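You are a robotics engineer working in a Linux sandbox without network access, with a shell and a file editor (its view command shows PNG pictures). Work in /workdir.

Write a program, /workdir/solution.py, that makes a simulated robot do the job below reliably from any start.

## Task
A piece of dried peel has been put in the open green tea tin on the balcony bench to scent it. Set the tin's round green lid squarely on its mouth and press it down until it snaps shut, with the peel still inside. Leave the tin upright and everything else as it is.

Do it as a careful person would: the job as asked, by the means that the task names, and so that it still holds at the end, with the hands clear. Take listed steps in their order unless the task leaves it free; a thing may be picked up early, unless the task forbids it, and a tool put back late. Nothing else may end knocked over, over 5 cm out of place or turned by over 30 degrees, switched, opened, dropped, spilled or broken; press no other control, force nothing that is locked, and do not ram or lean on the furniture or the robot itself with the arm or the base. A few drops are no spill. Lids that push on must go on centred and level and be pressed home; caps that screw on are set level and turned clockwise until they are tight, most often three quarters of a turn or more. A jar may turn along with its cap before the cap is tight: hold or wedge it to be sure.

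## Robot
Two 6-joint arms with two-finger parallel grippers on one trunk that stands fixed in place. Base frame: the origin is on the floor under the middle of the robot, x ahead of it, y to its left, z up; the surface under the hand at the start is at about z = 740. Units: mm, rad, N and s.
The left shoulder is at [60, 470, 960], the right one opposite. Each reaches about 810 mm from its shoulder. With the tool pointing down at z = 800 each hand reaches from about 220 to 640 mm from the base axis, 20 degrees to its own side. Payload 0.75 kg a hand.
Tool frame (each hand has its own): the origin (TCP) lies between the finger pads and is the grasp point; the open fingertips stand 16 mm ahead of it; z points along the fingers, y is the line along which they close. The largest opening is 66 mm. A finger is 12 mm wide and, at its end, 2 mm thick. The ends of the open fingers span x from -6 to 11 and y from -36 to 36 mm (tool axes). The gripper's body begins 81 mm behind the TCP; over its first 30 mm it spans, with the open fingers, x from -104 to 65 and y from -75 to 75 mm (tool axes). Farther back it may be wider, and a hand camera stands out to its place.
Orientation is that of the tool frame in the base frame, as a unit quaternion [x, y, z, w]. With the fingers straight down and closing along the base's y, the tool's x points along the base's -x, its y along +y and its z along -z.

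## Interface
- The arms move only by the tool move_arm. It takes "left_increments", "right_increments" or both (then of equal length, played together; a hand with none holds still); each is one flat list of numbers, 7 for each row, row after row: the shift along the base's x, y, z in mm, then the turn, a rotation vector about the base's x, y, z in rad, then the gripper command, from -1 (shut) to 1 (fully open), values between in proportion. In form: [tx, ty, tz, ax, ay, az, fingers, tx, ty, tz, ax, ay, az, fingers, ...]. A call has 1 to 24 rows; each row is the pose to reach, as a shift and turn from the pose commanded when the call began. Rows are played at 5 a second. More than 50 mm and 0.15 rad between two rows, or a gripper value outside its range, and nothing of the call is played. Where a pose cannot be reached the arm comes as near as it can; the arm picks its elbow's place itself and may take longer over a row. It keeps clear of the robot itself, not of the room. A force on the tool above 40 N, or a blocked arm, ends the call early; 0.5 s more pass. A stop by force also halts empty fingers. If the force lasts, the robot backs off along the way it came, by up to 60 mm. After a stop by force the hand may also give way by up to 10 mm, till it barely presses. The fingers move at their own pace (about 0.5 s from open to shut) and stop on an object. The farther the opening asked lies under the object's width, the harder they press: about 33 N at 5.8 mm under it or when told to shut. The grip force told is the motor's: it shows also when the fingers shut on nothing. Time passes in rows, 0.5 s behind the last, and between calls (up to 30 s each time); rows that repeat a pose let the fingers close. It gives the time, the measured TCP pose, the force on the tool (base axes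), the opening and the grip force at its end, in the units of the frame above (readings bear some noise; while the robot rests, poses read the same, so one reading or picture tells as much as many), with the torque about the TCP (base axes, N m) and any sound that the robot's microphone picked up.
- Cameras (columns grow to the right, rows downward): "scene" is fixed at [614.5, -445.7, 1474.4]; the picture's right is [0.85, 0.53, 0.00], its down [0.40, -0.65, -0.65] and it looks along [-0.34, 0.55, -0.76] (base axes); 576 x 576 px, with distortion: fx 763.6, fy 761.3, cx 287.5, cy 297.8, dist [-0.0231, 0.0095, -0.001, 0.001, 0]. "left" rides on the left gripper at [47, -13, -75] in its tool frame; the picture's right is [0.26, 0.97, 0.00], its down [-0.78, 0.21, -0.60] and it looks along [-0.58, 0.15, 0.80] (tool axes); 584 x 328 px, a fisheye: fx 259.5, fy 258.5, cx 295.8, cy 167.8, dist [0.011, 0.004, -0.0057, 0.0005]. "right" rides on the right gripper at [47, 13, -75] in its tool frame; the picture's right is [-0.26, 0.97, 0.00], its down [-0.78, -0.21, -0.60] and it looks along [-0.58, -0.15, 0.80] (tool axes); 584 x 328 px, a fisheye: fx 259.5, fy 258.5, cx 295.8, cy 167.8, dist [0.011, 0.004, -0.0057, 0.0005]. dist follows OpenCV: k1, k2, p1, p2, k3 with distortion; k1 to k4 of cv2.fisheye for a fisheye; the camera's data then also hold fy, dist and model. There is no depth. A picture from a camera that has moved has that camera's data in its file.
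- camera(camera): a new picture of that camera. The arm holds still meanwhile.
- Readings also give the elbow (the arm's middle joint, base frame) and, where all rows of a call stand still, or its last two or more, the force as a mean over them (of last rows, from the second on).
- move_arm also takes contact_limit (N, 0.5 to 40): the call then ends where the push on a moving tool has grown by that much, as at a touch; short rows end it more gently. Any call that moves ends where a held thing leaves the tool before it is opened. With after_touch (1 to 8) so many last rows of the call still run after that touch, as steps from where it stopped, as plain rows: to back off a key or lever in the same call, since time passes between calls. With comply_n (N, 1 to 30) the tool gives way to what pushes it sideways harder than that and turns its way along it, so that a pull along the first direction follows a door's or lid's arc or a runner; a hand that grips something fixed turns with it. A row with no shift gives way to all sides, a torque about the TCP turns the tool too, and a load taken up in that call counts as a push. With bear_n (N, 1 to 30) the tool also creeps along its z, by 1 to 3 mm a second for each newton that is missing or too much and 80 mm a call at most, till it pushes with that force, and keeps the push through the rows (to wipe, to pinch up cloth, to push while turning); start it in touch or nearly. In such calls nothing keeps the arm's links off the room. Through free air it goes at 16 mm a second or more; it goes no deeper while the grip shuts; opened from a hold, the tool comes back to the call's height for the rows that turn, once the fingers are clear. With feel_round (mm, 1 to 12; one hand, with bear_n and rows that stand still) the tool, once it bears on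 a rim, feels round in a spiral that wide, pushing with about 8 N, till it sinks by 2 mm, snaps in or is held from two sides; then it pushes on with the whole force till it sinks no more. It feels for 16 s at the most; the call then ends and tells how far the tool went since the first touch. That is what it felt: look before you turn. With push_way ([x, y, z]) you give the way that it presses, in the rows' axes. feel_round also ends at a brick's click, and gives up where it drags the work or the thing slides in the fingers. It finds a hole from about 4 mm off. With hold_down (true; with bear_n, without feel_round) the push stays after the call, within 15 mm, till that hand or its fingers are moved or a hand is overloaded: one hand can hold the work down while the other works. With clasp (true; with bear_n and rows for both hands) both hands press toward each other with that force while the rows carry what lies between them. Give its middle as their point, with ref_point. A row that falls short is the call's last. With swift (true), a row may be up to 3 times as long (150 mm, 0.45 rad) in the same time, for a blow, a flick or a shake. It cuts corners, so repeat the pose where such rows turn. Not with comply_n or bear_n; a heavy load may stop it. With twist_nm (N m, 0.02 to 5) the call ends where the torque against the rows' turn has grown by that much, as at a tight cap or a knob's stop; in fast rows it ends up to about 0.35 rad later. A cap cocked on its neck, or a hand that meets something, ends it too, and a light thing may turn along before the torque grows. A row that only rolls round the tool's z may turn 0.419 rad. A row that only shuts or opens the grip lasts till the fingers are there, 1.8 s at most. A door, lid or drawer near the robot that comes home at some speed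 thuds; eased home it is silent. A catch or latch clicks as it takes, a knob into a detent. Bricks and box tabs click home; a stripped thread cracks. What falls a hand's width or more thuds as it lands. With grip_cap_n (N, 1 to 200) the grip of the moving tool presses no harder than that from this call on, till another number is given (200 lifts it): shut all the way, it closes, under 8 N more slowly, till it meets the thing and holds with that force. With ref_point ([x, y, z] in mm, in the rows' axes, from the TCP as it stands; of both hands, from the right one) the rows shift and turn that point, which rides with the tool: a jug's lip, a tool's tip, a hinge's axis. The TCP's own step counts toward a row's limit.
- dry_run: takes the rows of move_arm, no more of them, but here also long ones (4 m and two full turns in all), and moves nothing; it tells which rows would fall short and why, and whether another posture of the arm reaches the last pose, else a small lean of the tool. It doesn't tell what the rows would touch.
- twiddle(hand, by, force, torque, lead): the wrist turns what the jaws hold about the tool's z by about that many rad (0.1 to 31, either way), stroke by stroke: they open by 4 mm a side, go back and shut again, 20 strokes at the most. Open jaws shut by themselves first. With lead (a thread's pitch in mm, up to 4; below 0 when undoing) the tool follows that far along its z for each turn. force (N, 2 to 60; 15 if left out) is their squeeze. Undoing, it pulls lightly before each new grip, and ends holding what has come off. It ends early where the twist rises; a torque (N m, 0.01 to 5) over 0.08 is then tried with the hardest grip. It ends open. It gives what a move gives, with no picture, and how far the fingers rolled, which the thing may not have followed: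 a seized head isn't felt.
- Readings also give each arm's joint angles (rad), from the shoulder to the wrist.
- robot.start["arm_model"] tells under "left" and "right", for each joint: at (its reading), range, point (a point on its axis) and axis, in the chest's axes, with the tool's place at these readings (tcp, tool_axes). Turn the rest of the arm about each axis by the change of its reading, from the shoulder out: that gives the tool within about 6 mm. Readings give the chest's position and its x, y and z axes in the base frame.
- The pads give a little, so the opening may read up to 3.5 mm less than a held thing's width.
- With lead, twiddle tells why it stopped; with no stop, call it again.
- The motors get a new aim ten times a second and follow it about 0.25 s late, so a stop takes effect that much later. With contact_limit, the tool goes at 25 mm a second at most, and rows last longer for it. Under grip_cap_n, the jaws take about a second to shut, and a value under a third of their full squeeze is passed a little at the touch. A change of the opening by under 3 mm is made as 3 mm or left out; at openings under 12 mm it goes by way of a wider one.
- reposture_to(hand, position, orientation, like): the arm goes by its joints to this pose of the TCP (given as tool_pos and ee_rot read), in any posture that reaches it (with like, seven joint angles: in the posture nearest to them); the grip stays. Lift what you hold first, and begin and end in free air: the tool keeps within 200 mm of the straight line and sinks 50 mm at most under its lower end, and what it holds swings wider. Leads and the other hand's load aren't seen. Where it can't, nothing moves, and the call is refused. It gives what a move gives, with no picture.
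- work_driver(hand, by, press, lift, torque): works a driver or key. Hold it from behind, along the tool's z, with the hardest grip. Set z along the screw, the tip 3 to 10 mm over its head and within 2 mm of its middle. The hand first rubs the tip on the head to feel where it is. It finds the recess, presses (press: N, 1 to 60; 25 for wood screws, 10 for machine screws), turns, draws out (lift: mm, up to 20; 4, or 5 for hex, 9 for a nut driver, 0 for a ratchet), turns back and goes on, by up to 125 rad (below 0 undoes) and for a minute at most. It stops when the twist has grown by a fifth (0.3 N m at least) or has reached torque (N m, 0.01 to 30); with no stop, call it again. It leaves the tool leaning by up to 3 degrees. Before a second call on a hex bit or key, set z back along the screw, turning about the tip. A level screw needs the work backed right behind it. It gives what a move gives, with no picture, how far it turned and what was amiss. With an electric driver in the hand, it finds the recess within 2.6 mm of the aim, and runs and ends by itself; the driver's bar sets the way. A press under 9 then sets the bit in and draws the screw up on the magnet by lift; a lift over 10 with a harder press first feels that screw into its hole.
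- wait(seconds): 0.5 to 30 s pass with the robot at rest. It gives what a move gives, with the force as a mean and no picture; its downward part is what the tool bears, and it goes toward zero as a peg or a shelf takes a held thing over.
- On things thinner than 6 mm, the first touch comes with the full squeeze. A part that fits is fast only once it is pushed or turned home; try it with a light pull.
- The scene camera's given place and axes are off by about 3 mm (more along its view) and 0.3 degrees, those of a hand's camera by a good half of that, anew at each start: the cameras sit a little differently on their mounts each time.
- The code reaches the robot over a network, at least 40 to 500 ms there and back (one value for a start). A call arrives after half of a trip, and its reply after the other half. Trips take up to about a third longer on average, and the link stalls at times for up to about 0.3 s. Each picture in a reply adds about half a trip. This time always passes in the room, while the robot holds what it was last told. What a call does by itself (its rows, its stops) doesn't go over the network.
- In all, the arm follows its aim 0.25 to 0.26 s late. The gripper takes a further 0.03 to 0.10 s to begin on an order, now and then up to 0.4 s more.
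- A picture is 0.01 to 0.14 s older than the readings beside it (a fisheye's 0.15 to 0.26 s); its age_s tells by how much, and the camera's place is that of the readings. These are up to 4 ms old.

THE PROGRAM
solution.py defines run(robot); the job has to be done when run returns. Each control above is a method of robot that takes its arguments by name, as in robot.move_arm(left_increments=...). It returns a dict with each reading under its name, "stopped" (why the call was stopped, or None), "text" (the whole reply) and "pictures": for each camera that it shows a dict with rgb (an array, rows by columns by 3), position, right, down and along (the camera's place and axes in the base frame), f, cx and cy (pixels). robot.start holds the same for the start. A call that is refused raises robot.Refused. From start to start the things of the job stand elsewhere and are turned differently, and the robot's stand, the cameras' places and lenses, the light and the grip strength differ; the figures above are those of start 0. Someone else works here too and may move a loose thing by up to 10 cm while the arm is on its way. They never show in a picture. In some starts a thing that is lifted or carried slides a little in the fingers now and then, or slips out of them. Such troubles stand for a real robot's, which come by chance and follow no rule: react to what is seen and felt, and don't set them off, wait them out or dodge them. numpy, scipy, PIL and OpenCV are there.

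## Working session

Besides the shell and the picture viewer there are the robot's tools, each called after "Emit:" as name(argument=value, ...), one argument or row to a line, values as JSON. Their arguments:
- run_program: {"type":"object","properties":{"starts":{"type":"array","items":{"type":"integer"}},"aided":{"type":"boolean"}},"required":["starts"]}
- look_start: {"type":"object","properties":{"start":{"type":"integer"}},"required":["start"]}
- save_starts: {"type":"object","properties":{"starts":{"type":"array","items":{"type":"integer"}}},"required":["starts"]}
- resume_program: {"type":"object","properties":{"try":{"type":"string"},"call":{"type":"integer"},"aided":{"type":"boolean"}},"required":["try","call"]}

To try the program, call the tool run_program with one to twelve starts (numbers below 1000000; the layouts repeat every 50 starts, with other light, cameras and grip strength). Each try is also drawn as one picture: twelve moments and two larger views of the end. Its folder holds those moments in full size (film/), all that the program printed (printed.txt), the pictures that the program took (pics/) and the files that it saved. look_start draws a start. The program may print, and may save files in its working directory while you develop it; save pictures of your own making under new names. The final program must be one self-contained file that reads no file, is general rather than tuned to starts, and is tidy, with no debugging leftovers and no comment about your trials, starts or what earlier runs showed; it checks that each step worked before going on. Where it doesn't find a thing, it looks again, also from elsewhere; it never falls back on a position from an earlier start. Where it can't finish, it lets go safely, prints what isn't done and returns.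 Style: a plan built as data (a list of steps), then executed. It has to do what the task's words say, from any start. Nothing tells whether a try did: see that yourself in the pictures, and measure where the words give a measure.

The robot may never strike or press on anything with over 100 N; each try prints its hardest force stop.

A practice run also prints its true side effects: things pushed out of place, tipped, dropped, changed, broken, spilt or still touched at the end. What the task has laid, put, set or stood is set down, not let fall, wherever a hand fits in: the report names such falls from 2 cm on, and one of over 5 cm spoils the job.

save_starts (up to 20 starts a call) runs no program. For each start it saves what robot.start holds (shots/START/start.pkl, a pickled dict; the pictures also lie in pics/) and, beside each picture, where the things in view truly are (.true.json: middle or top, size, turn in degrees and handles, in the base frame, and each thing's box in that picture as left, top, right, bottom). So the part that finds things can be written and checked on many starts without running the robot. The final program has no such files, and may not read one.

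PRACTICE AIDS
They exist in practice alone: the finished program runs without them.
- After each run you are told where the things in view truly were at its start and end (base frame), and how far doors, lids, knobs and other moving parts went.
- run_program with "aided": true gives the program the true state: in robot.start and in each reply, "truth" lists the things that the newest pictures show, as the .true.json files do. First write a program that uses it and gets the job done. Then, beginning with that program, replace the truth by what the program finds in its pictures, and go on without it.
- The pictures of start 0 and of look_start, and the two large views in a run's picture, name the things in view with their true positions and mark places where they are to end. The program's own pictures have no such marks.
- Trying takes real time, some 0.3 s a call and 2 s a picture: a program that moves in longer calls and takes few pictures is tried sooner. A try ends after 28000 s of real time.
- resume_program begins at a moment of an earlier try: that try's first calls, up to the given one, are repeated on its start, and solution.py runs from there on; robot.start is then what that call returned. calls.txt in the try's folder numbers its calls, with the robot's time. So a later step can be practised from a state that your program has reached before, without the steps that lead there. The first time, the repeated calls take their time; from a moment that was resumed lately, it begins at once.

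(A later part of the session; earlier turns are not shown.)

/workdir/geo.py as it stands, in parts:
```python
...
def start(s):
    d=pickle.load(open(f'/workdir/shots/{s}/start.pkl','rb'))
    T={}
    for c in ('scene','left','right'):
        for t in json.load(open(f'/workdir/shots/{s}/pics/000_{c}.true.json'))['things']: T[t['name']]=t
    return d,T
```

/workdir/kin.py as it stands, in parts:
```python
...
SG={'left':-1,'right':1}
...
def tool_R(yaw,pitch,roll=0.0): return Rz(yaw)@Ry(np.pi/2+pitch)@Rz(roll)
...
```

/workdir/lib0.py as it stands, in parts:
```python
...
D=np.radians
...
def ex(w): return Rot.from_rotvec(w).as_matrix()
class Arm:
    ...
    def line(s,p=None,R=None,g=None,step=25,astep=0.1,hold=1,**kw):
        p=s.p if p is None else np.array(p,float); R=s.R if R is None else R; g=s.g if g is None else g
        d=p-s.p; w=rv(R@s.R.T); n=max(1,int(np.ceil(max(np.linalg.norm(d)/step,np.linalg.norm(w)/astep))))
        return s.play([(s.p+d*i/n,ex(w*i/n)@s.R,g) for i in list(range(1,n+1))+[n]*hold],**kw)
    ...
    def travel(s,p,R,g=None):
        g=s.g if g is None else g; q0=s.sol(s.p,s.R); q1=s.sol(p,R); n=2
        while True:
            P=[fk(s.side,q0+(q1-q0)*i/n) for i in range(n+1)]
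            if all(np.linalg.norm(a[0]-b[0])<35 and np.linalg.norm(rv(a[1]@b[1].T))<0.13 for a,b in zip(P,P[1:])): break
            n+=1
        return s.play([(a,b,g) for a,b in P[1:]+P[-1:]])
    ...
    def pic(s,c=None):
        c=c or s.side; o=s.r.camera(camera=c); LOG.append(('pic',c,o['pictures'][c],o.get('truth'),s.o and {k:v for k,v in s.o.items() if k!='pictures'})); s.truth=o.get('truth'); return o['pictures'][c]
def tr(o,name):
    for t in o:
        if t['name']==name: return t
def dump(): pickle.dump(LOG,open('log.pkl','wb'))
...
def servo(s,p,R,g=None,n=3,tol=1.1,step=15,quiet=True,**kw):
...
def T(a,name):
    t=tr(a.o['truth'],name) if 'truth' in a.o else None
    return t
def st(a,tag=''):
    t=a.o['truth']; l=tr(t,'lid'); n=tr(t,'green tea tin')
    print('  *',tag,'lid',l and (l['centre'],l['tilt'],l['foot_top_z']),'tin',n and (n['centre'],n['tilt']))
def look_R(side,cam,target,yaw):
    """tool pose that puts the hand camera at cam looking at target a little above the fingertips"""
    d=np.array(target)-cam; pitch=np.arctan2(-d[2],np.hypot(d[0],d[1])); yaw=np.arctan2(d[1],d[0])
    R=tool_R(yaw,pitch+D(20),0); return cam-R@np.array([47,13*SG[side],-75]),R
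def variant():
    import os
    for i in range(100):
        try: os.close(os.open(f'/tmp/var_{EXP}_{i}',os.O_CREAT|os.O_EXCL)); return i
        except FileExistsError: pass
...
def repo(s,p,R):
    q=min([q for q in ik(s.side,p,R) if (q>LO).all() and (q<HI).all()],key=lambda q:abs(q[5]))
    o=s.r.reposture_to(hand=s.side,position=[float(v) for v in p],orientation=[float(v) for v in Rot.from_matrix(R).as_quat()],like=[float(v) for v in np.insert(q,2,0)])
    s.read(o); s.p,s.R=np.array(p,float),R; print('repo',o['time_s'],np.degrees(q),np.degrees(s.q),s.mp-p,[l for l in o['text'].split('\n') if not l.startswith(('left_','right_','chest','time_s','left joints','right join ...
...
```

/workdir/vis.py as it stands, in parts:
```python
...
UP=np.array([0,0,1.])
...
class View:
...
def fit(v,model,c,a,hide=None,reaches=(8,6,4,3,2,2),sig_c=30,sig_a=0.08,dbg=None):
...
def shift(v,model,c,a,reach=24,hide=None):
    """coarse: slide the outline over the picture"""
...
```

```bash
cd /workdir; cat vis.py e2.py t5.py; ls runs
```

```text
import numpy as np, cv2
from scipy.spatial.transform import Rotation as Rot
UP=np.array([0,0,1.])
LID_R,LID_H,TIN_R,TIN_H=43.0,9.6,39.3,127.0
BANDS=[9.0,27.0,119.0]
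def unit(v): return v/np.linalg.norm(v,axis=-1,keepdims=True)
def basis(a):
    u=unit(np.cross(a,[0,1.,0] if abs(a[1])<.9 else [1.,0,0])); return u,np.cross(a,u)
class View:
    def __init__(s,p,tcp=None,R=None,gap=None):
        s.p=p; s.C=np.array(p['position'],float); s.R=np.c_[p['right'],p['down'],p['along']]; s.tcp,s.tR,s.gap=tcp,R,gap
        s.rgb=cv2.GaussianBlur(p['rgb'].astype(np.float32),(0,0),0.7); h,w=s.rgb.shape[:2]
        s.rgb*=170/np.percentile(s.rgb[...,0],75)
        r,g,b=s.rgb.transpose(2,0,1)
        s.F=np.dstack([g-r,0.5*r,0.6*(r-b),0.6*b]); s.h,s.w=h,w
    def proj(s,X):
        X=(X-s.C)@s.R; k=s.p['dist']; x,y,z=X[...,0],X[...,1],X[...,2]
        if s.p['model']=='fisheye':
            r=np.hypot(x,y)+1e-9; t=np.arctan2(r,z); t2=np.minimum(t*t,2); m=t*(1+t2*(k[0]+t2*(k[1]+t2*(k[2]+t2*k[3]))))/r; x,y=x*m,y*m
        else:
            z=np.maximum(z,1); a,b=x/z,y/z; r2=a*a+b*b; m=1+k[0]*r2+k[1]*r2**2
            x=a*m+2*k[2]*a*b+k[3]*(r2+2*a*a); y=b*m+k[2]*(r2+2*b*b)+2*k[3]*a*b
        return np.stack([s.p['f']*x+s.p['cx'],s.p['fy']*y+s.p['cy']],-1)
    def clear(s,X,m=2.0):
        uv=s.proj(X); ok=(uv[...,0]>3)&(uv[...,0]<s.w-4)&(uv[...,1]>3)&(uv[...,1]<s.h-4)
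        if s.tcp is None: return ok
        ok&=np.hypot(uv[...,0]-s.w/2,uv[...,1]-s.h/2)<s.w/2-10
        C=(s.C-s.tcp)@s.tR; d=(X-s.C)@s.tR
        for z in np.linspace(-66,17,24):
            t=(z-C[2])/np.maximum(d[...,2],1e-3); x=np.abs(C[0]+t*d[...,0]); y=np.abs(C[1]+t*d[...,1])-s.gap/2
            w,y0,y1=(np.interp(z,[-66,-50,-40,17],v) for v in ([22,26,21,7],[6,5,4,1],[27,27,17,3]))
            ok&=~((t<1.05)&(x<w+m)&(y>y0-m)&(y<y1+m))
        return ok
def ring(a,n):
    u,v=basis(a); t=np.linspace(0,2*np.pi,n,endpoint=False)[:,None]; return np.cos(t)*u+np.sin(t)*v
def flanks(c,a,r,C):
    d=C-c; d=d-a*(d@a); k=min(r/np.linalg.norm(d),1); e=unit(d); w=np.cross(a,e)
    return [k*e+sg*np.sqrt(1-k*k)*w for sg in (1,-1)]
def lid_edges(c,a,C,n=96):
    E=ring(a,n); out=[]; wall=((C-c)@E.T)>LID_R
    for sg in (1,-1):
        o=c+sg*a*LID_H/2; face=sg*(C-o)@a>0; e=E[wall!=face]
        out.append((o+(LID_R-0.2)*e,np.cross(a,e),-e-sg*a,0))
    for e in flanks(c,a,LID_R,C):
        h=np.array([-2.,0,2])[:,None]; out.append((c+LID_R*e+h*a,a+0*h,-e+0*h,0))
    return out
def tin_edges(c,a,C,n=72):
    E=ring(a,n); d=C-c; out=[]; rho=np.linalg.norm(d-a*(d@a))
    facing=(d@E.T-TIN_R)/np.linalg.norm(d-TIN_R*E+60*a,axis=1); e=E[facing>0.12]; T=np.cross(a,e); A=a+0*e
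    out.append((c-BANDS[0]*a+TIN_R*e,T,-A,3)); out.append((c-BANDS[1]*a+TIN_R*e,T,A,1)); out.append((c-BANDS[2]*a+TIN_R*e,T,-A,1))
    if d@a>15: out.append((c+(TIN_R-0.8)*E,np.cross(a,E),E,2))
    if rho>TIN_R+8:
        h=np.linspace(BANDS[1]+4,BANDS[2]-4,20)[:,None]
        for e in flanks(c,a,TIN_R,C): out.append((c+TIN_R*e-h*a,a+0*h,-e+0*h,0))
    return out
def samples(v,edges):
    P,T,Q=(np.vstack([e[i] for e in edges]) for i in range(3)); ch=np.concatenate([np.full(len(e[0]),e[3]) for e in edges]); grp=np.concatenate([np.full(len(e[0]),i) for i,e in enumerate(edges)])
    uv=v.proj(P); t=unit(v.proj(P+.1*T)-uv); n=np.c_[-t[:,1],t[:,0]]
    n*=np.sign(np.sum(n*(v.proj(P+.1*Q)-uv),1))[:,None]
    return P,uv,n,ch,grp
def behind(v,P,c,a,r,h,m=1.5):
    d=P-v.C; t=np.linspace(0.3,1,60)[:,None,None]; X=v.C+t*d-c; z=X@a
    return ((np.abs(z)<h/2+m)&(np.sum(X*X,-1)-z*z<(r+m)**2)).any(0)
def search(v,uv,n,ch,reach):
    k=np.arange(-reach-1,reach+1.1,0.5); xy=(uv[:,None]+k[None,:,None]*n[:,None]).astype(np.float32)
    prof=cv2.remap(v.F,xy,None,cv2.INTER_LINEAR,borderMode=cv2.BORDER_REPLICATE)[np.arange(len(uv)),:,ch]
    g=(prof[:,4:]-prof[:,:-4]+prof[:,3:-1]-prof[:,1:-3])/2; k=k[2:-2]
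    i=np.clip(np.argmax(g*np.exp(-.3*(k/reach)**2),1),1,len(k)-2); j=np.arange(len(uv)); l,m,r=g[j,i-1],g[j,i],g[j,i+1]
    off=k[i]+0.25*np.clip((l-r)/np.minimum(l-2*m+r,-1e-3),-2,2)
    return off,np.clip((m-2)/6,0,1)
def fit(v,model,c,a,hide=None,reaches=(8,6,4,3,2,2),sig_c=30,sig_a=0.08,dbg=None):
    c0,a0=np.array(c,float),np.array(a,float); c,a=c0.copy(),a0.copy()
    for reach in reaches:
        P,uv,n,ch,grp=samples(v,model(c,a,v.C)); ok=v.clear(P)
        if hide: ok&=~behind(v,P,*hide)
        if ok.sum()<12: return None
        P,uv,n,ch,grp=P[ok],uv[ok],n[ok],ch[ok],grp[ok]; off,w0=search(v,uv,n,ch,reach); u,w=basis(a)
        J=np.stack([np.sum(n*(v.proj(P+.01*d)-uv),1)*100 for d in (*np.eye(3),np.cross(u,P-c),np.cross(w,P-c))],1)
        prior=np.diag(1/np.r_[[sig_c]*3,sig_a,sig_a]**2); tilt=np.cross(a,a0); x0=np.r_[c0-c,tilt@u,tilt@w]; x=np.zeros(5)
        for sc in (reach/2,reach/3,reach/4,reach/4):
            wt=w0/(1+((off-J@x)/sc)**2)**2; H=J.T@(J*wt[:,None])+prior; x=np.linalg.solve(H,J.T@(wt*off)+prior@x0)
        c=c+x[:3]; a=unit(Rot.from_rotvec(x[3]*u+x[4]*w).apply(a))
    res=off-J@x; good=(np.abs(res)<1.2)*w0
    if dbg is not None: dbg.append((uv+n*(J@x)[:,None],uv+n*off[:,None],good,grp,res))
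    return dict(c=c,a=a,score=good.mean(),n=good.sum(),sd=np.sqrt(np.diag(np.linalg.inv(H))))
def shift(v,model,c,a,reach=24,hide=None):
    """coarse: slide the outline over the picture"""
    P,uv,n,ch,grp=samples(v,model(c,a,v.C)); ok=v.clear(P)
    if ok.sum()<12: return c
    uv,n,ch=uv[ok],n[ok],ch[ok]
    if not hasattr(v,'B'): v.B=cv2.GaussianBlur(v.F,(0,0),1.3)
    k=np.arange(-reach,reach+1,2.); S=np.stack(np.meshgrid(k,k),-1).reshape(-1,2); best=(-9,)
    mid=v.proj(c)
    for z in (0.9,0.95,1,1.05,1.1):
        xy=mid+(uv-mid)*z+S[:,None]; f=lambda d:cv2.remap(v.B,(xy+d*n).astype(np.float32),None,cv2.INTER_LINEAR,borderMode=cv2.BORDER_REPLICATE)[:,np.arange(len(uv)),ch]
        sc=np.tanh((f(2.)-f(-2.))/25).mean(1); i=sc.argmax()
        if sc[i]>best[0]: best=(sc[i],S[i],z)
    d=unit(c-v.C); u,w=basis(d); J=np.c_[v.proj(c+u)-mid,v.proj(c+w)-mid]; x=np.linalg.solve(J,best[1])
    return v.C+(c-v.C+x[0]*u+x[1]*w)/best[2]
EXP='a4'
def run(robot):
    v=variant(); print('variant',v)
    tin=np.array(tr(robot.start['truth'],'green tea tin')['centre']);lid=np.array(tr(robot.start['truth'],'lid')['centre'])
    L=Arm(robot,'left'); Rr=Arm(robot,'right')
    grab(robot,L)
    yaw=D(-25); f=np.array([np.cos(yaw),np.sin(yaw),0]); R=tool_R(yaw,D(0),D(-90))
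    top=np.array([tin[0],tin[1],867.])
    p,Rv=look_R('right',top+[-10,-170,60],top+[-40,0,0],0); Rr.travel(p+[0,0,40],Rv); Rr.line(p)
    L.line(top-47*f+[0,0,90],R); L.pic(); st(L)
    for h,fw in ((35,-12),(22,-12),(15,-12)):
        c=np.array(T(L,'lid')['centre']); L.servo(L.mp+top+fw*f+[0,0,h]-c,R); st(L,h)
    L.pic(); Rr.pic()
    L.servo(L.mp,R,g=-0.5,n=1); st(L,'open')
    L.servo(L.mp,R,g=0.3,n=1); st(L,'open')
    L.servo(L.mp,R,g=1,n=1); st(L,'open'); L.pic(); Rr.pic()
    L.servo(L.mp-35*f,R,n=2); st(L,'away'); L.pic()
    c=np.array(T(L,'lid')['centre']); print('off',c-top)
    L.servo(L.mp,R,g=-0.8,n=1)
    p=c-(43+16+8)*f+[0,0,-2]; L.servo(p,R); L.pic(); st(L,'before push')
    for k in range(14):
        p=p+2*f; L.servo(p,R,n=1); st(L,f'push {L.mp-p}')
        if k%3==2: Rr.pic()
        t=T(L,'green tea tin')
        if t['tilt']>=3: break
    L.pic(); L.servo(L.mp-25*f,R,n=1); st(L,'away')
    L.pic(); Rr.pic()
    dump()
import sys; from geo import *; from mont import *; from vis import *
def tr(o,name): return next((t for t in o if t['name']==name),None)
def views(run,side=None):
    for e in pickle.load(open(f'runs/{run}/log.pkl','rb')):
        if e[0]=='pic' and e[1]!='scene' and side in (None,e[1]):
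            k=e[1]; o=e[4]; yield View(e[2],np.array(o[k+'_tool_pos']),Rot.from_quat(o[k+'_ee_rot']).as_matrix(),o[k+'_finger_gap']),e[3]
def paint(v,dbg,s=2):
    im=cv2.resize(v.p['rgb'],None,fx=s,fy=s,interpolation=cv2.INTER_CUBIC)
    for m,f,g,grp,res in dbg:
        draw(im,m[g>.3],(0,0,255),s); draw(im,m[g<=.3],(255,0,0),s)
    return im
if __name__=='__main__':
  ims=[]
  for run,side,idx in (('005_start7','left',(2,3)),('003',None,()),('009_start57','left',(2,)),('005_start7','right',(0,)),('010_start7','left',(2,)),('010_start7','right',(0,))):
    if not idx: continue
    V=list(views(run,side))
    for i in idx:
        v,T=V[i]; t=np.array(tr(T,'green tea tin')['centre']); t[2]=867; l=np.array(tr(T,'lid')['centre']); dbg=[]; d=[]
        a0=UP if side=='right' else Rot.from_rotvec(-0.2*v.tR[:,0]).apply(-v.tR[:,1])
        L=fit(v,lid_edges,shift(v,lid_edges,l,a0),a0,dbg=dbg,sig_a=.3)
        Tn=fit(v,tin_edges,shift(v,tin_edges,t,UP),UP,hide=(L['c'],L['a'],43,10),dbg=dbg)
        print(run,i,'tin',Tn['c']-t,np.degrees(Tn['a'][:2]),round(Tn['score'],2),Tn['sd'],'lid',L['c']-l,np.degrees(np.arccos(L['a']@Tn['a'])).round(1),tr(T,'lid')['tilt'],round(L['score'],2),L['sd'])
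        m,f,g,grp,res=dbg[-1]; print('   ',[(k,(grp==k).sum(),round(float(np.median(res[grp==k])),2)) for k in np.unique(grp)])
        ims.append(paint(v,dbg,1.5))
  save('v/a.png',mont(ims,2))
003_start7
004_start7
005_start7
006_start7
007_start107
007_start57
008_start107
008_start57
008_start7
009_start57
009_start7
010_start7
```

```bash
cd /workdir; cat geo.py mont.py show.py; ls shots/0 shots/0/pics; cat shots/0/pics/*left*.true.json | head -c 1500; python -c "
import pickle,json,glob,numpy as np
for s in range(40):
    o=pickle.load(open(f'shots/{s}/start.pkl','rb')); T={}
    for f in glob.glob(f'shots/{s}/pics/*.true.json'):
        j=json.load(open(f)); j=j if isinstance(j,list) else j.get('things',j)
        for t in j: T[t['name']]=t
    l=T.get('lid'); n=T.get('green tea tin'); so=[v for k,v in T.items() if 'soap' in k]
    print(s,o['left_tool_pos'],o['right_tool_pos'],l and l['centre'],n and (n['centre'],n['size']),so and so[0].get('turn'))
"
```

```text
import numpy as np, cv2, pickle, json
from scipy.spatial.transform import Rotation as Rot
np.set_printoptions(precision=3, suppress=True, linewidth=200)
def camR(p): return np.c_[p['right'],p['down'],p['along']]
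def proj_c(p,X):
    X=np.atleast_2d(X); k=p['dist']
    if p['model']=='fisheye':
        r=np.hypot(X[:,0],X[:,1])+1e-9; t=np.arctan2(r,X[:,2])
        td=t*(1+k[0]*t**2+k[1]*t**4+k[2]*t**6+k[3]*t**8)
        x,y=X[:,0]/r*td,X[:,1]/r*td
    else:
        a,b=X[:,0]/X[:,2],X[:,1]/X[:,2]; r2=a*a+b*b; s=1+k[0]*r2+k[1]*r2**2+k[4]*r2**3
        x=a*s+2*k[2]*a*b+k[3]*(r2+2*a*a); y=b*s+k[2]*(r2+2*b*b)+2*k[3]*a*b
    return np.c_[p['f']*x+p['cx'],p['fy']*y+p['cy']]
def proj(p,X): return proj_c(p,(np.atleast_2d(X)-p['position'])@camR(p))
def rays_c(p,uv):
    uv=np.atleast_2d(uv).astype(float); x=(uv[:,0]-p['cx'])/p['f']; y=(uv[:,1]-p['cy'])/p['fy']; k=p['dist']
    if p['model']=='fisheye':
        td=np.hypot(x,y)+1e-9; t=td.copy()
        for _ in range(8): t=td/(1+k[0]*t**2+k[1]*t**4+k[2]*t**6+k[3]*t**8)
        return np.c_[x/td*np.sin(t),y/td*np.sin(t),np.cos(t)]
    q=cv2.undistortPoints(np.c_[x,y][:,None],np.eye(3),np.array(k))[:,0]
    d=np.c_[q,np.ones(len(q))]; return d/np.linalg.norm(d,axis=1)[:,None]
def onplane(p,uv,z):
    d=rays_c(p,uv)@camR(p).T; return p['position']+d*((z-p['position'][2])/d[:,2])[:,None]
def circ(c,r,n=90):
    a=np.linspace(0,2*np.pi,n,endpoint=False); return np.array(c)+r*np.c_[np.cos(a),np.sin(a),0*a]
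def draw(im,uv,col,s=1):
    for u,v in uv:
        if np.isfinite(u) and abs(u)<5000 and abs(v)<5000: cv2.circle(im,(int(round((u+.5)*s-.5)),int(round((v+.5)*s-.5))),1,col,-1)
def start(s):
    d=pickle.load(open(f'/workdir/shots/{s}/start.pkl','rb'))
    T={}
    for c in ('scene','left','right'):
        for t in json.load(open(f'/workdir/shots/{s}/pics/000_{c}.true.json'))['things']: T[t['name']]=t
    return d,T
import pickle, sys, numpy as np, cv2
def mont(ims, cols, scale=1.0, labels=None):
    out=[]
    for i,im in enumerate(ims):
        im=cv2.resize(im,None,fx=scale,fy=scale,interpolation=cv2.INTER_AREA if scale<1 else cv2.INTER_CUBIC).copy()
        if labels: cv2.putText(im,str(labels[i]),(4,18),0,0.6,(255,255,0),2)
        out.append(im)
    while len(out)%cols: out.append(np.zeros_like(out[0]))
    return np.vstack([np.hstack(out[i:i+cols]) for i in range(0,len(out),cols)])
def save(p,im): cv2.imwrite(p,im[...,::-1])
if __name__=='__main__':
    for k in range(2):
        ss=list(range(20*k,20*k+20))
        D=[pickle.load(open(f'shots/{s}/start.pkl','rb')) for s in ss]
        save(f'v/scene{k}.png',mont([d['pictures']['scene']['rgb'] for d in D],5,0.62,ss))
        save(f'v/left{k}.png',mont([d['pictures']['left']['rgb'] for d in D],4,0.75,ss))
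import sys,cv2,numpy as np
from mont import mont,save
# show.py out cols scale files...
out,cols,scale=sys.argv[1],int(sys.argv[2]),float(sys.argv[3])
ims=[cv2.imread(f)[...,::-1] for f in sys.argv[4:]]
H=max(i.shape[0] for i in ims); W=max(i.shape[1] for i in ims)
ims=[np.pad(i,((0,H-i.shape[0]),(0,W-i.shape[1]),(0,0))) for i in ims]
save(out,mont(ims,cols,scale,[f.split('/')[-1][:-4] for f in sys.argv[4:]]))
shots/0:
pics
start.pkl

shots/0/pics:
000_left.json
000_left.png
000_left.true.json
000_right.json
000_right.png
000_right.true.json
000_scene.json
000_scene.png
000_scene.true.json
{"time_s": 0.0, "things": [{"name": "green tea tin", "centre": [480.0, -133.0, 803.0], "size": [79.0, 79.0, 127.0], "yaw": 90.0, "tilt": 0, "foot_top_z": [740.0, 867.0], "box": [134, 91, 167, 104]}, {"name": "lid", "centre": [460.0, 80.0, 777.0], "size": [86.0, 86.0, 10.0], "yaw": 90.0, "tilt": 0, "foot_top_z": [772.0, 781.0], "box": [245, 113, 297, 160]}, {"name": "laundry soap", "centre": [460.0, 80.0, 756.0], "size": [100.0, 55.0, 32.0], "yaw": 90.0, "tilt": 0, "foot_top_z": [740.0, 772.0], "box": [240, 109, 304, 154]}, {"name": "clothes peg", "centre": [300.0, -413.0, 745.0], "size": [60.0, 16.0, 11.0], "yaw": 120.0, "tilt": 0, "foot_top_z": [740.0, 751.0], "box": [29, -8, 57, 24]}, {"name": "clothes peg", "centre": [529.0, -387.0, 749.0], "size": [60.0, 16.0, 11.0], "yaw": 89.0, "tilt": 0, "foot_top_z": [744.0, 755.0]}, {"name": "iron heat dial", "centre": [380.0, 395.0, 819.0], "handles": [[380.0, 395.0, 820.0]], "moves": "turns", "axis": [0.0, 0.0, -1.0], "pivot": [380.0, 395.0, 814.0], "now": 0.0, "shut_open": [0.0, 270.0], "box": [450, 147, 470, 165]}, {"name": "clothes peg", "centre": [554.0, -373.0, 749.0], "size": [60.0, 16.0, 11.0], "yaw": 89.0, "tilt": 0, "foot_top_z": [744.0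, 755.0]}, {"name": "mill water cup", "centre": [410.0, -520.0, 783.0], "size": [76.0, 72.0, 85.0], "yaw": 90.0, "tilt": 0, "foot_top_z": [740.0, 825.0], "box": [6, 39, 32, 86]}, {"name": "clothes peg", "centre": [579.0, -378.0, 749.0], "size": [60.0, 16.0, 11.0], "yaw": 90.0, "tilt": 0, "fo0 [280.9, 73.2, 1054.3] [347.8, -232.7, 1085.5] [460.0, 80.0, 777.0] ([480.0, -133.0, 803.0], [79.0, 79.0, 127.0]) None
1 [336.8, 108.9, 1029.7] [385.7, -161.7, 973.3] [460.0, 80.0, 777.0] ([480.0, -35.0, 803.0], [79.0, 79.0, 127.0]) None
2 [338.3, 105.1, 1012.9] [355.6, -219.4, 999.7] [460.0, 80.0, 777.0] ([480.0, -164.0, 803.0], [79.0, 79.0, 127.0]) None
3 [280.4, 74.1, 1055.7] [419.1, -370.8, 1040.8] [510.0, 30.0, 777.0] ([530.0, -208.0, 803.0], [79.0, 79.0, 127.0]) None
4 [289.9, 11.0, 1038.3] [344.8, -236.0, 1098.6] [460.0, 30.0, 777.0] ([480.0, -230.0, 803.0], [79.0, 79.0, 127.0]) None
5 [314.6, 162.5, 1035.1] [336.3, -110.5, 1044.4] [510.0, 80.0, 777.0] ([530.0, -34.0, 803.0], [79.0, 79.0, 127.0]) None
6 [344.2, 81.4, 1018.2] [442.9, -291.7, 996.1] [460.0, 30.0, 777.0] ([480.0, -75.0, 803.0], [79.0, 79.0, 127.0]) None
7 [342.3, 90.1, 998.9] [312.1, -167.9, 1050.1] [510.0, 80.0, 777.0] ([530.0, -112.0, 803.0], [79.0, 79.0, 127.0]) None
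8 [287.8, 33.7, 1049.4] [303.1, -183.6, 1081.1] [460.0, 30.0, 777.0] ([480.0, -170.0, 803.0], [79.0, 79.0, 127.0]) None
9 [339.8, 99.8, 998.4] [303.7, -182.9, 1099.8] [460.0, 80.0, 777.0] ([442.0, -70.0, 803.0], [79.0, 79.0, 127.0]) None
10 [286.0, 48.2, 1041.4] [355.1, -221.1, 1041.2] [510.0, 30.0, 777.0] ([530.0, -155.0, 803.0], [79.0, 79.0, 127.0]) None
11 [350.9, 44.0, 971.5] [349.5, -324.0, 1087.8] [460.0, 30.0, 777.0] ([480.0, -196.0, 803.0], [79.0, 79.0, 127.0]) None
12 [276.8, 86.7, 1074.2] [384.4, -253.0, 1051.3] [460.0, 80.0, 777.0] ([480.0, -137.0, 803.0], [79.0, 79.0, 127.0]) None
13 [288.0, 33.1, 1045.9] [427.3, -387.8, 1079.1] [460.0, 30.0, 777.0] ([480.0, -200.0, 803.0], [79.0, 79.0, 127.0]) None
14 [369.3, 197.0, 1016.7] [395.3, -136.4, 972.3] [510.0, 130.0, 777.0] ([530.0, 7.0, 803.0], [79.0, 79.0, 127.0]) None
15 [283.4, 63.7, 1044.4] [351.5, -226.2, 1065.5] [460.0, 80.0, 777.0] ([480.0, -168.0, 803.0], [79.0, 79.0, 127.0]) None
16 [280.5, 74.5, 1053.8] [404.1, -311.3, 1023.8] [510.0, 80.0, 777.0] ([530.0, -174.0, 803.0], [79.0, 79.0, 127.0]) None
17 [341.7, 93.9, 1031.7] [315.5, -162.1, 1094.4] [460.0, 30.0, 777.0] ([432.0, -120.0, 803.0], [79.0, 79.0, 127.0]) None
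18 [336.9, 109.8, 999.1] [314.1, -164.0, 1065.0] [460.0, 30.0, 777.0] ([446.0, -120.0, 803.0], [79.0, 79.0, 127.0]) None
19 [325.5, 139.2, 1030.9] [261.5, -125.8, 1082.6] [510.0, 130.0, 777.0] ([530.0, -112.0, 803.0], [79.0, 79.0, 127.0]) None
20 [313.1, 164.6, 1049.3] [284.7, -56.1, 1062.4] [510.0, 130.0, 777.0] ([530.0, 23.0, 803.0], [79.0, 79.0, 127.0]) None
21 [329.6, 130.0, 1010.4] [324.7, -140.2, 998.7] [510.0, 130.0, 777.0] ([530.0, -74.0, 803.0], [79.0, 79.0, 127.0]) None
22 [270.0, 106.1, 1072.7] [340.3, -243.7, 1076.9] [460.0, 80.0, 777.0] ([480.0, -131.0, 803.0], [79.0, 79.0, 127.0]) None
23 [279.4, 77.0, 1053.3] [313.6, -163.9, 1098.6] [460.0, 80.0, 777.0] ([480.0, -132.0, 803.0], [79.0, 79.0, 127.0]) None
24 [343.5, 86.4, 1001.2] [376.9, -181.3, 1002.9] [460.0, 80.0, 777.0] ([480.0, -126.0, 803.0], [79.0, 79.0, 127.0]) None
25 [324.8, 140.7, 1028.2] [311.9, -168.2, 1088.6] [460.0, 80.0, 777.0] ([480.0, -36.0, 803.0], [79.0, 79.0, 127.0]) None
26 [335.8, 113.0, 1036.7] [272.3, -98.4, 1070.2] [460.0, 80.0, 777.0] ([435.0, -70.0, 803.0], [79.0, 79.0, 127.0]) None
27 [284.6, 56.6, 1046.3] [378.3, -255.1, 1050.9] [460.0, 80.0, 777.0] ([480.0, -151.0, 803.0], [79.0, 79.0, 127.0]) None
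28 [338.5, 104.4, 1048.5] [301.3, -186.2, 1102.9] [460.0, 80.0, 777.0] ([480.0, -141.0, 803.0], [79.0, 79.0, 127.0]) None
29 [339.2, 102.9, 997.8] [306.1, -736.6, 1009.0] [510.0, 130.0, 777.0] ([530.0, -127.0, 803.0], [79.0, 79.0, 127.0]) None
30 [353.5, 20.9, 1008.7] [424.2, -374.5, 1069.7] [460.0, 30.0, 777.0] ([480.0, -227.0, 803.0], [79.0, 79.0, 127.0]) None
31 [346.3, 74.9, 1025.1] [451.4, -310.4, 1026.1] [460.0, 30.0, 777.0] ([480.0, -86.0, 803.0], [79.0, 79.0, 127.0]) None
32 [343.5, 89.0, 1012.6] [371.8, -191.1, 1002.8] [460.0, 80.0, 777.0] ([480.0, -104.0, 803.0], [79.0, 79.0, 127.0]) None
33 [342.6, 88.2, 971.8] [404.5, -228.9, 1000.2] [460.0, 80.0, 777.0] ([480.0, -100.0, 803.0], [79.0, 79.0, 127.0]) None
34 [339.9, 100.3, 1038.1] [303.3, -183.0, 1088.4] [510.0, 80.0, 777.0] ([530.0, -140.0, 803.0], [79.0, 79.0, 127.0]) None
35 [399.4, 246.3, 1011.7] [340.5, -94.4, 971.5] [510.0, 130.0, 777.0] ([488.0, -20.0, 803.0], [79.0, 79.0, 127.0]) None
36 [345.2, 77.0, 971.9] [387.5, -320.8, 1060.9] [460.0, 30.0, 777.0] ([480.0, -199.0, 803.0], [79.0, 79.0, 127.0]) None
37 [273.5, 96.6, 1072.0] [326.1, -138.1, 1016.2] [460.0, 80.0, 777.0] ([480.0, -44.0, 803.0], [79.0, 79.0, 127.0]) None
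38 [338.6, 105.6, 1011.3] [321.0, -149.9, 1030.8] [460.0, 30.0, 777.0] ([480.0, -77.0, 803.0], [79.0, 79.0, 127.0]) None
39 [344.1, 81.7, 971.4] [262.4, -124.6, 1074.8] [460.0, 80.0, 777.0] ([480.0, -113.0, 803.0], [79.0, 79.0, 127.0]) None
```

```bash
cd /workdir; python show.py v/a.png 3 0.9 shots/{0,3,14,29}/pics/000_{left,right}.png runs/010_start7/pics/*left.png | head; ls runs/010_start7/pics; python -c "
import json
for s in (0,3,9,17,29):
  print([ (t['name'],t['centre'],t.get('yaw'),t.get('size')) for t in json.load(open(f'/workdir/shots/{s}/pics/000_left.true.json'))['things'] if 'soap' in t['name'] or 'iron'==t['name'][-4:]])"
```

```text
000_left.json
000_left.png
000_right.json
000_right.png
000_scene.json
000_scene.png
013_left.json
013_left.png
017_left.json
017_left.png
023_left.json
023_left.png
032_left.json
032_left.png
033_right.json
033_right.png
038_left.json
038_left.png
039_right.json
039_right.png
042_left.json
042_left.png
047_left.json
047_left.png
052_right.json
052_right.png
057_right.json
057_right.png
061_right.json
061_right.png
066_right.json
066_right.png
070_left.json
070_left.png
072_left.json
072_left.png
073_right.json
073_right.png
[('laundry soap', [460.0, 80.0, 756.0], 90.0, [100.0, 55.0, 32.0]), ('iron', [380.0, 380.0, 816.0], 90.0, [280.0, 115.0, 151.0])]
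[('laundry soap', [510.0, 30.0, 756.0], 90.0, [100.0, 55.0, 32.0])]
[('laundry soap', [460.0, 80.0, 756.0], 90.0, [100.0, 55.0, 32.0]), ('iron', [380.0, 380.0, 816.0], 90.0, [280.0, 115.0, 151.0])]
[('laundry soap', [460.0, 30.0, 756.0], 90.0, [100.0, 55.0, 32.0]), ('iron', [380.0, 330.0, 816.0], 90.0, [280.0, 115.0, 151.0])]
[('laundry soap', [510.0, 130.0, 756.0], 90.0, [100.0, 55.0, 32.0]), ('iron', [430.0, 430.0, 816.0], 90.0, [280.0, 115.0, 151.0])]
```

View /workdir/v/a.png

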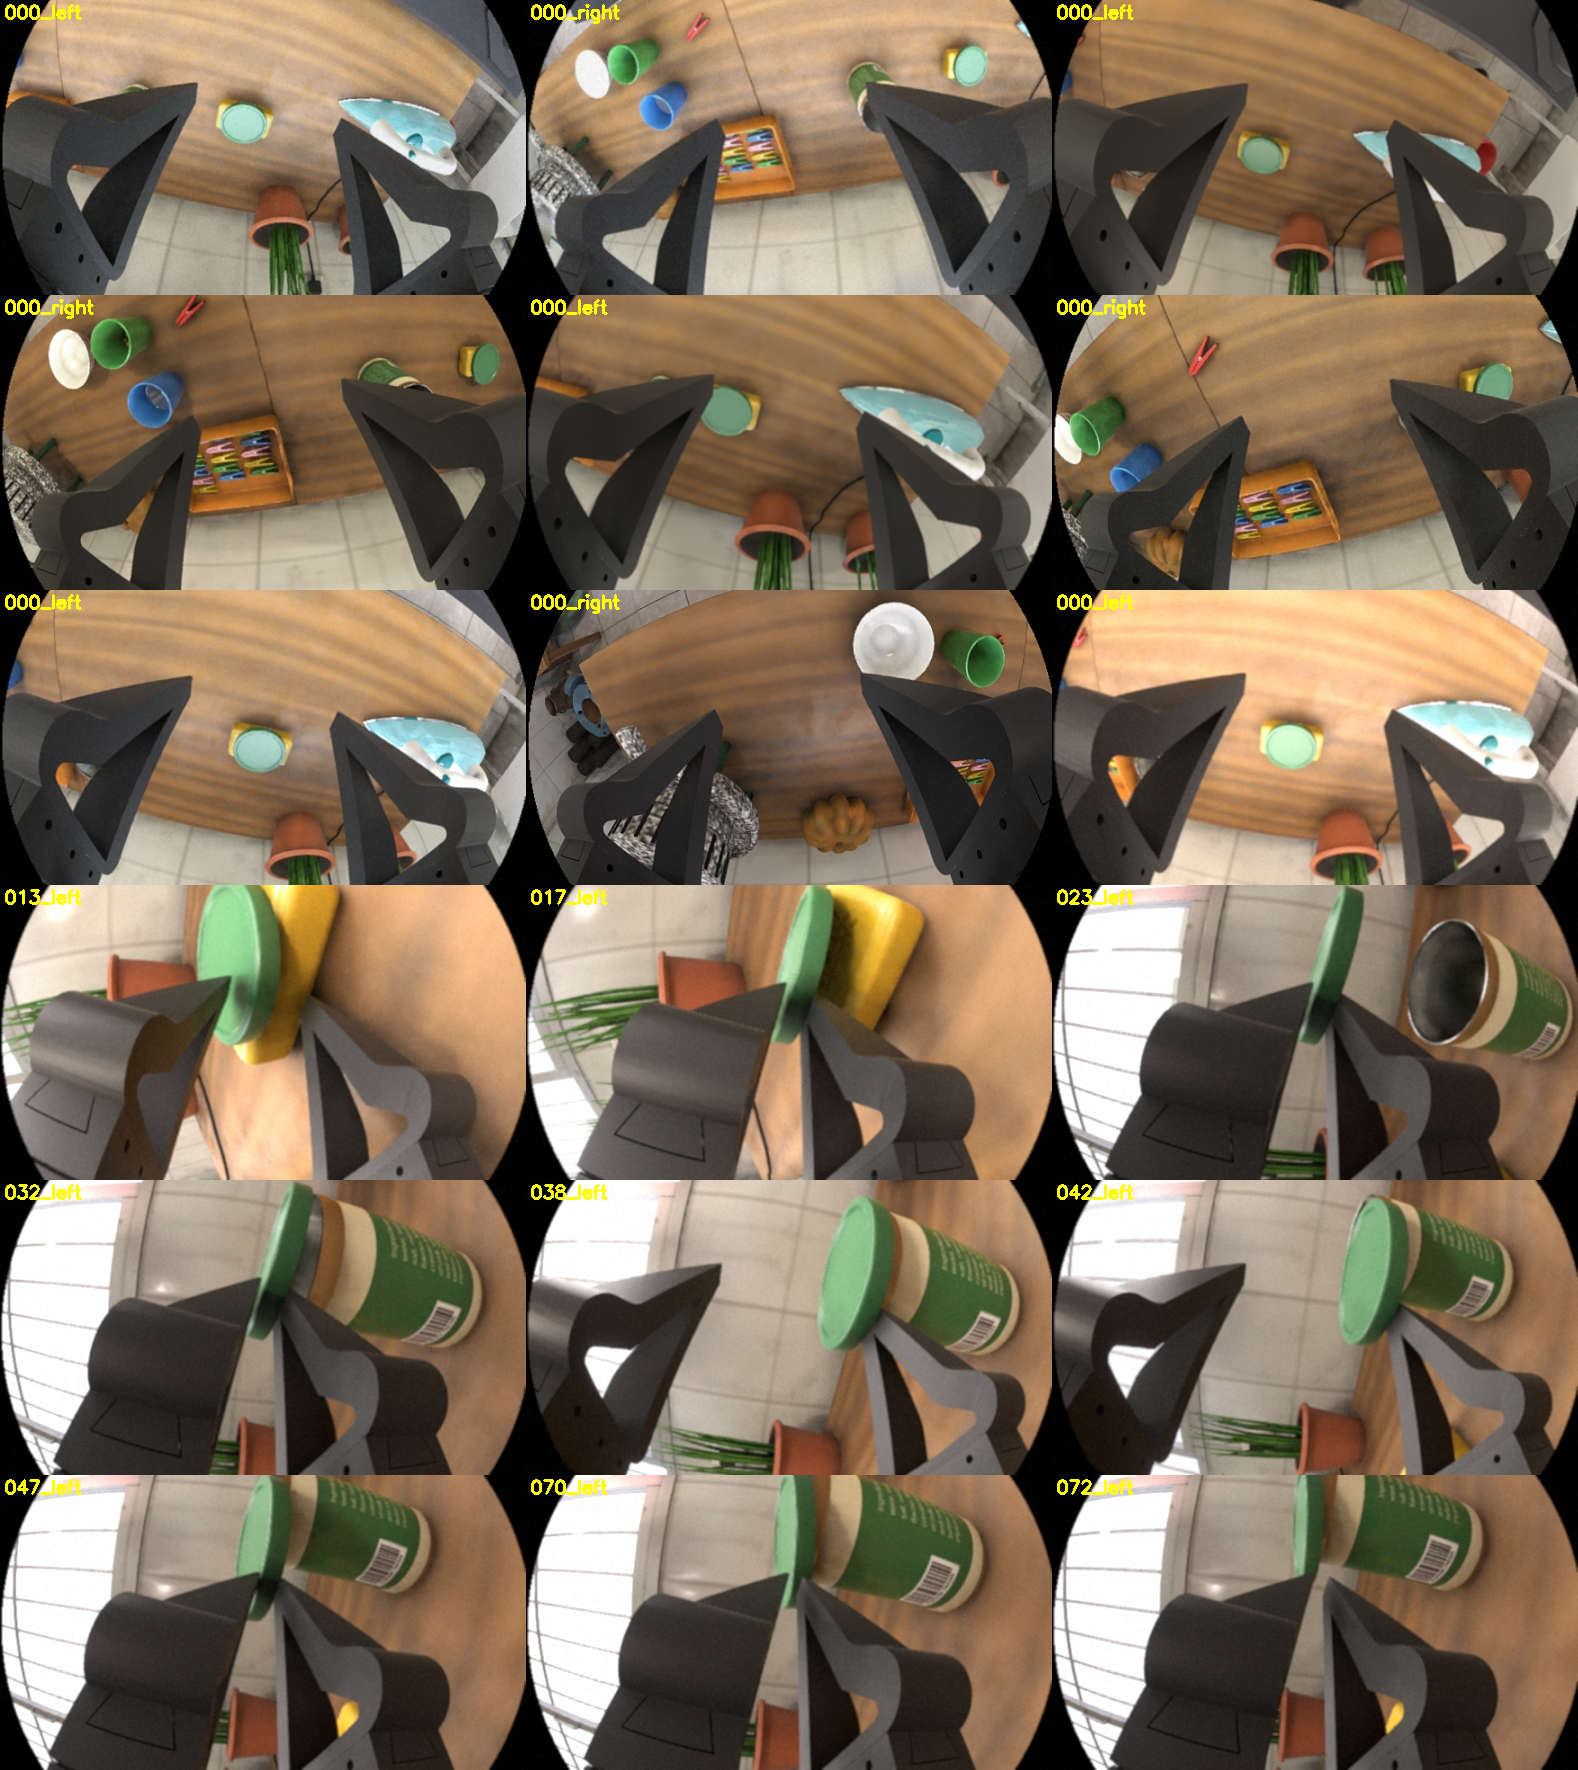

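```bash
cd /workdir
cat > e3.py <<'E'
EXP='b1'
def align(a):
    w=np.cross(UP,a); n=np.linalg.norm(w); return ex(w/max(n,1e-9)*np.arcsin(n))
def view(A): return View(A.pic(),A.mp,A.mR,A.gap)
def see_tin(A,c,a=UP,hide=None):
    v=view(A); t=fit(v,tin_edges,shift(v,tin_edges,c,a,hide=hide),a,hide=hide)
    print('   tin',t['c'],np.degrees(t['a'][:2]),round(t['score'],2),round(t['n'])); return t['c'],t['a']
def held(A): return (A.mp+47*A.mR[:,2]+7*A.mR[:,1]*-SG[A.side],A.mR[:,1],45,24)
def run(robot):
    v=variant(); print('variant',v)
    ins,pitch,m=[(-44,10,4),(-50,10,4),(-47,20,4)][v%3]
    tin=np.array(tr(robot.start['truth'],'green tea tin')['centre']);lid=np.array(tr(robot.start['truth'],'lid')['centre'])
    L=Arm(robot,'left'); Rr=Arm(robot,'right')
    R=tool_R(0,D(26),D(-90))
    L.repo(lid+[-80,0,170],R); L.line(g=0)
    L.servo(lid+[-80,0,30],R); L.servo(lid+[-65,0,12],R); L.servo(lid+[ins,0,2],R); L.pic()
    L.servo(L.mp+[0,0,6],R,g=-0.45,n=1)
    L.servo(L.mp+[0,0,30],R,g=-1,n=1,step=6); L.pic()
    yaw=D(-25); f=np.array([np.cos(yaw),np.sin(yaw),0]); s=np.cross(UP,f); R=tool_R(yaw,D(pitch),D(-90))
    L.line(L.p+[0,0,130],R); st(L,'lifted')
    top=np.array([tin[0],tin[1],867.])
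    p,Rv=look_R('right',top+[-10,-190,70],top+[-20,0,0],0); Rr.travel(p+[0,0,40],Rv); Rr.line(p)
    L.line(top-60*f+[0,0,70],R); st(L)
    c,a=top,UP; lat=0
    tip=lambda y:np.array([0,y,16.5])
    def go(fw,h,y,g=None,n=3):
        C=align(a); L.servo(c+C@(fw*f+lat*s+h*UP)-C@R@tip(y),C@R,g=g,n=n)
    def where(y): C=align(a); d=C.T@(L.mp+L.mR@tip(y)-c); return np.array([d@f,d@s,d[2]])
    def rel(tag):
        l=T(L,'lid'); t=T(L,'green tea tin'); d=np.array(l['centre'])-t['centre']
        print('  *',tag,'lid',np.array([d@f,d@s,l['centre'][2]]),l['tilt'],l['foot_top_z'],'tin',t['centre'],t['tilt']); return d
    for h in (50,30,18,10):
        c,a=see_tin(L,c,a,held(L)); d=rel(f'{where(4)}'); lat=where(4)[1]-d@s; go(-39.3-m,h,4)
    c,a=see_tin(L,c,a,held(L)); rel(f'{where(4)}'); Rr.pic()
    go(-39.3-m,3,4);  c,a=see_tin(L,c,a,held(L)); rel(f'{where(4)}'); Rr.pic()
    for g in (-0.6,-0.2,0.4):
        L.servo(L.mp,L.mR,g=g,n=1); rel(f'open {g}')
    L.pic(); Rr.pic()
    L.servo(L.mp-25*f,L.mR,n=2); d=rel('away')
    y=L.gap/2+1
    lh=lambda:(c+align(a)@(d*[1,1,0]+[0,0,3]),a,45,20)
    c,a=see_tin(L,c,a,lh()); lat=d@s
    if T(L,'lid')['centre'][2]<850: return dump()
    go(d@f-43-10,-3,y); c,a=see_tin(L,c,a,lh()); d=rel(f'{where(y)}'); go(d@f-43-5,-3,y); Rr.pic()
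    for fw in np.arange(d@f-43-1,-38,3.):
        go(fw,-2,y,n=2); d=rel(f'push {where(y)}')
        if T(L,'green tea tin')['tilt']>=2: break
    L.pic(); Rr.pic(); go(-65,0,y,n=1); rel('away'); L.pic(); Rr.pic()
    L.line(L.p-40*f+[0,0,100]); Rr.pic()
    dump()
E
cat kin.py lib0.py vis.py e3.py > solution.py
```

```text
(no output)
```

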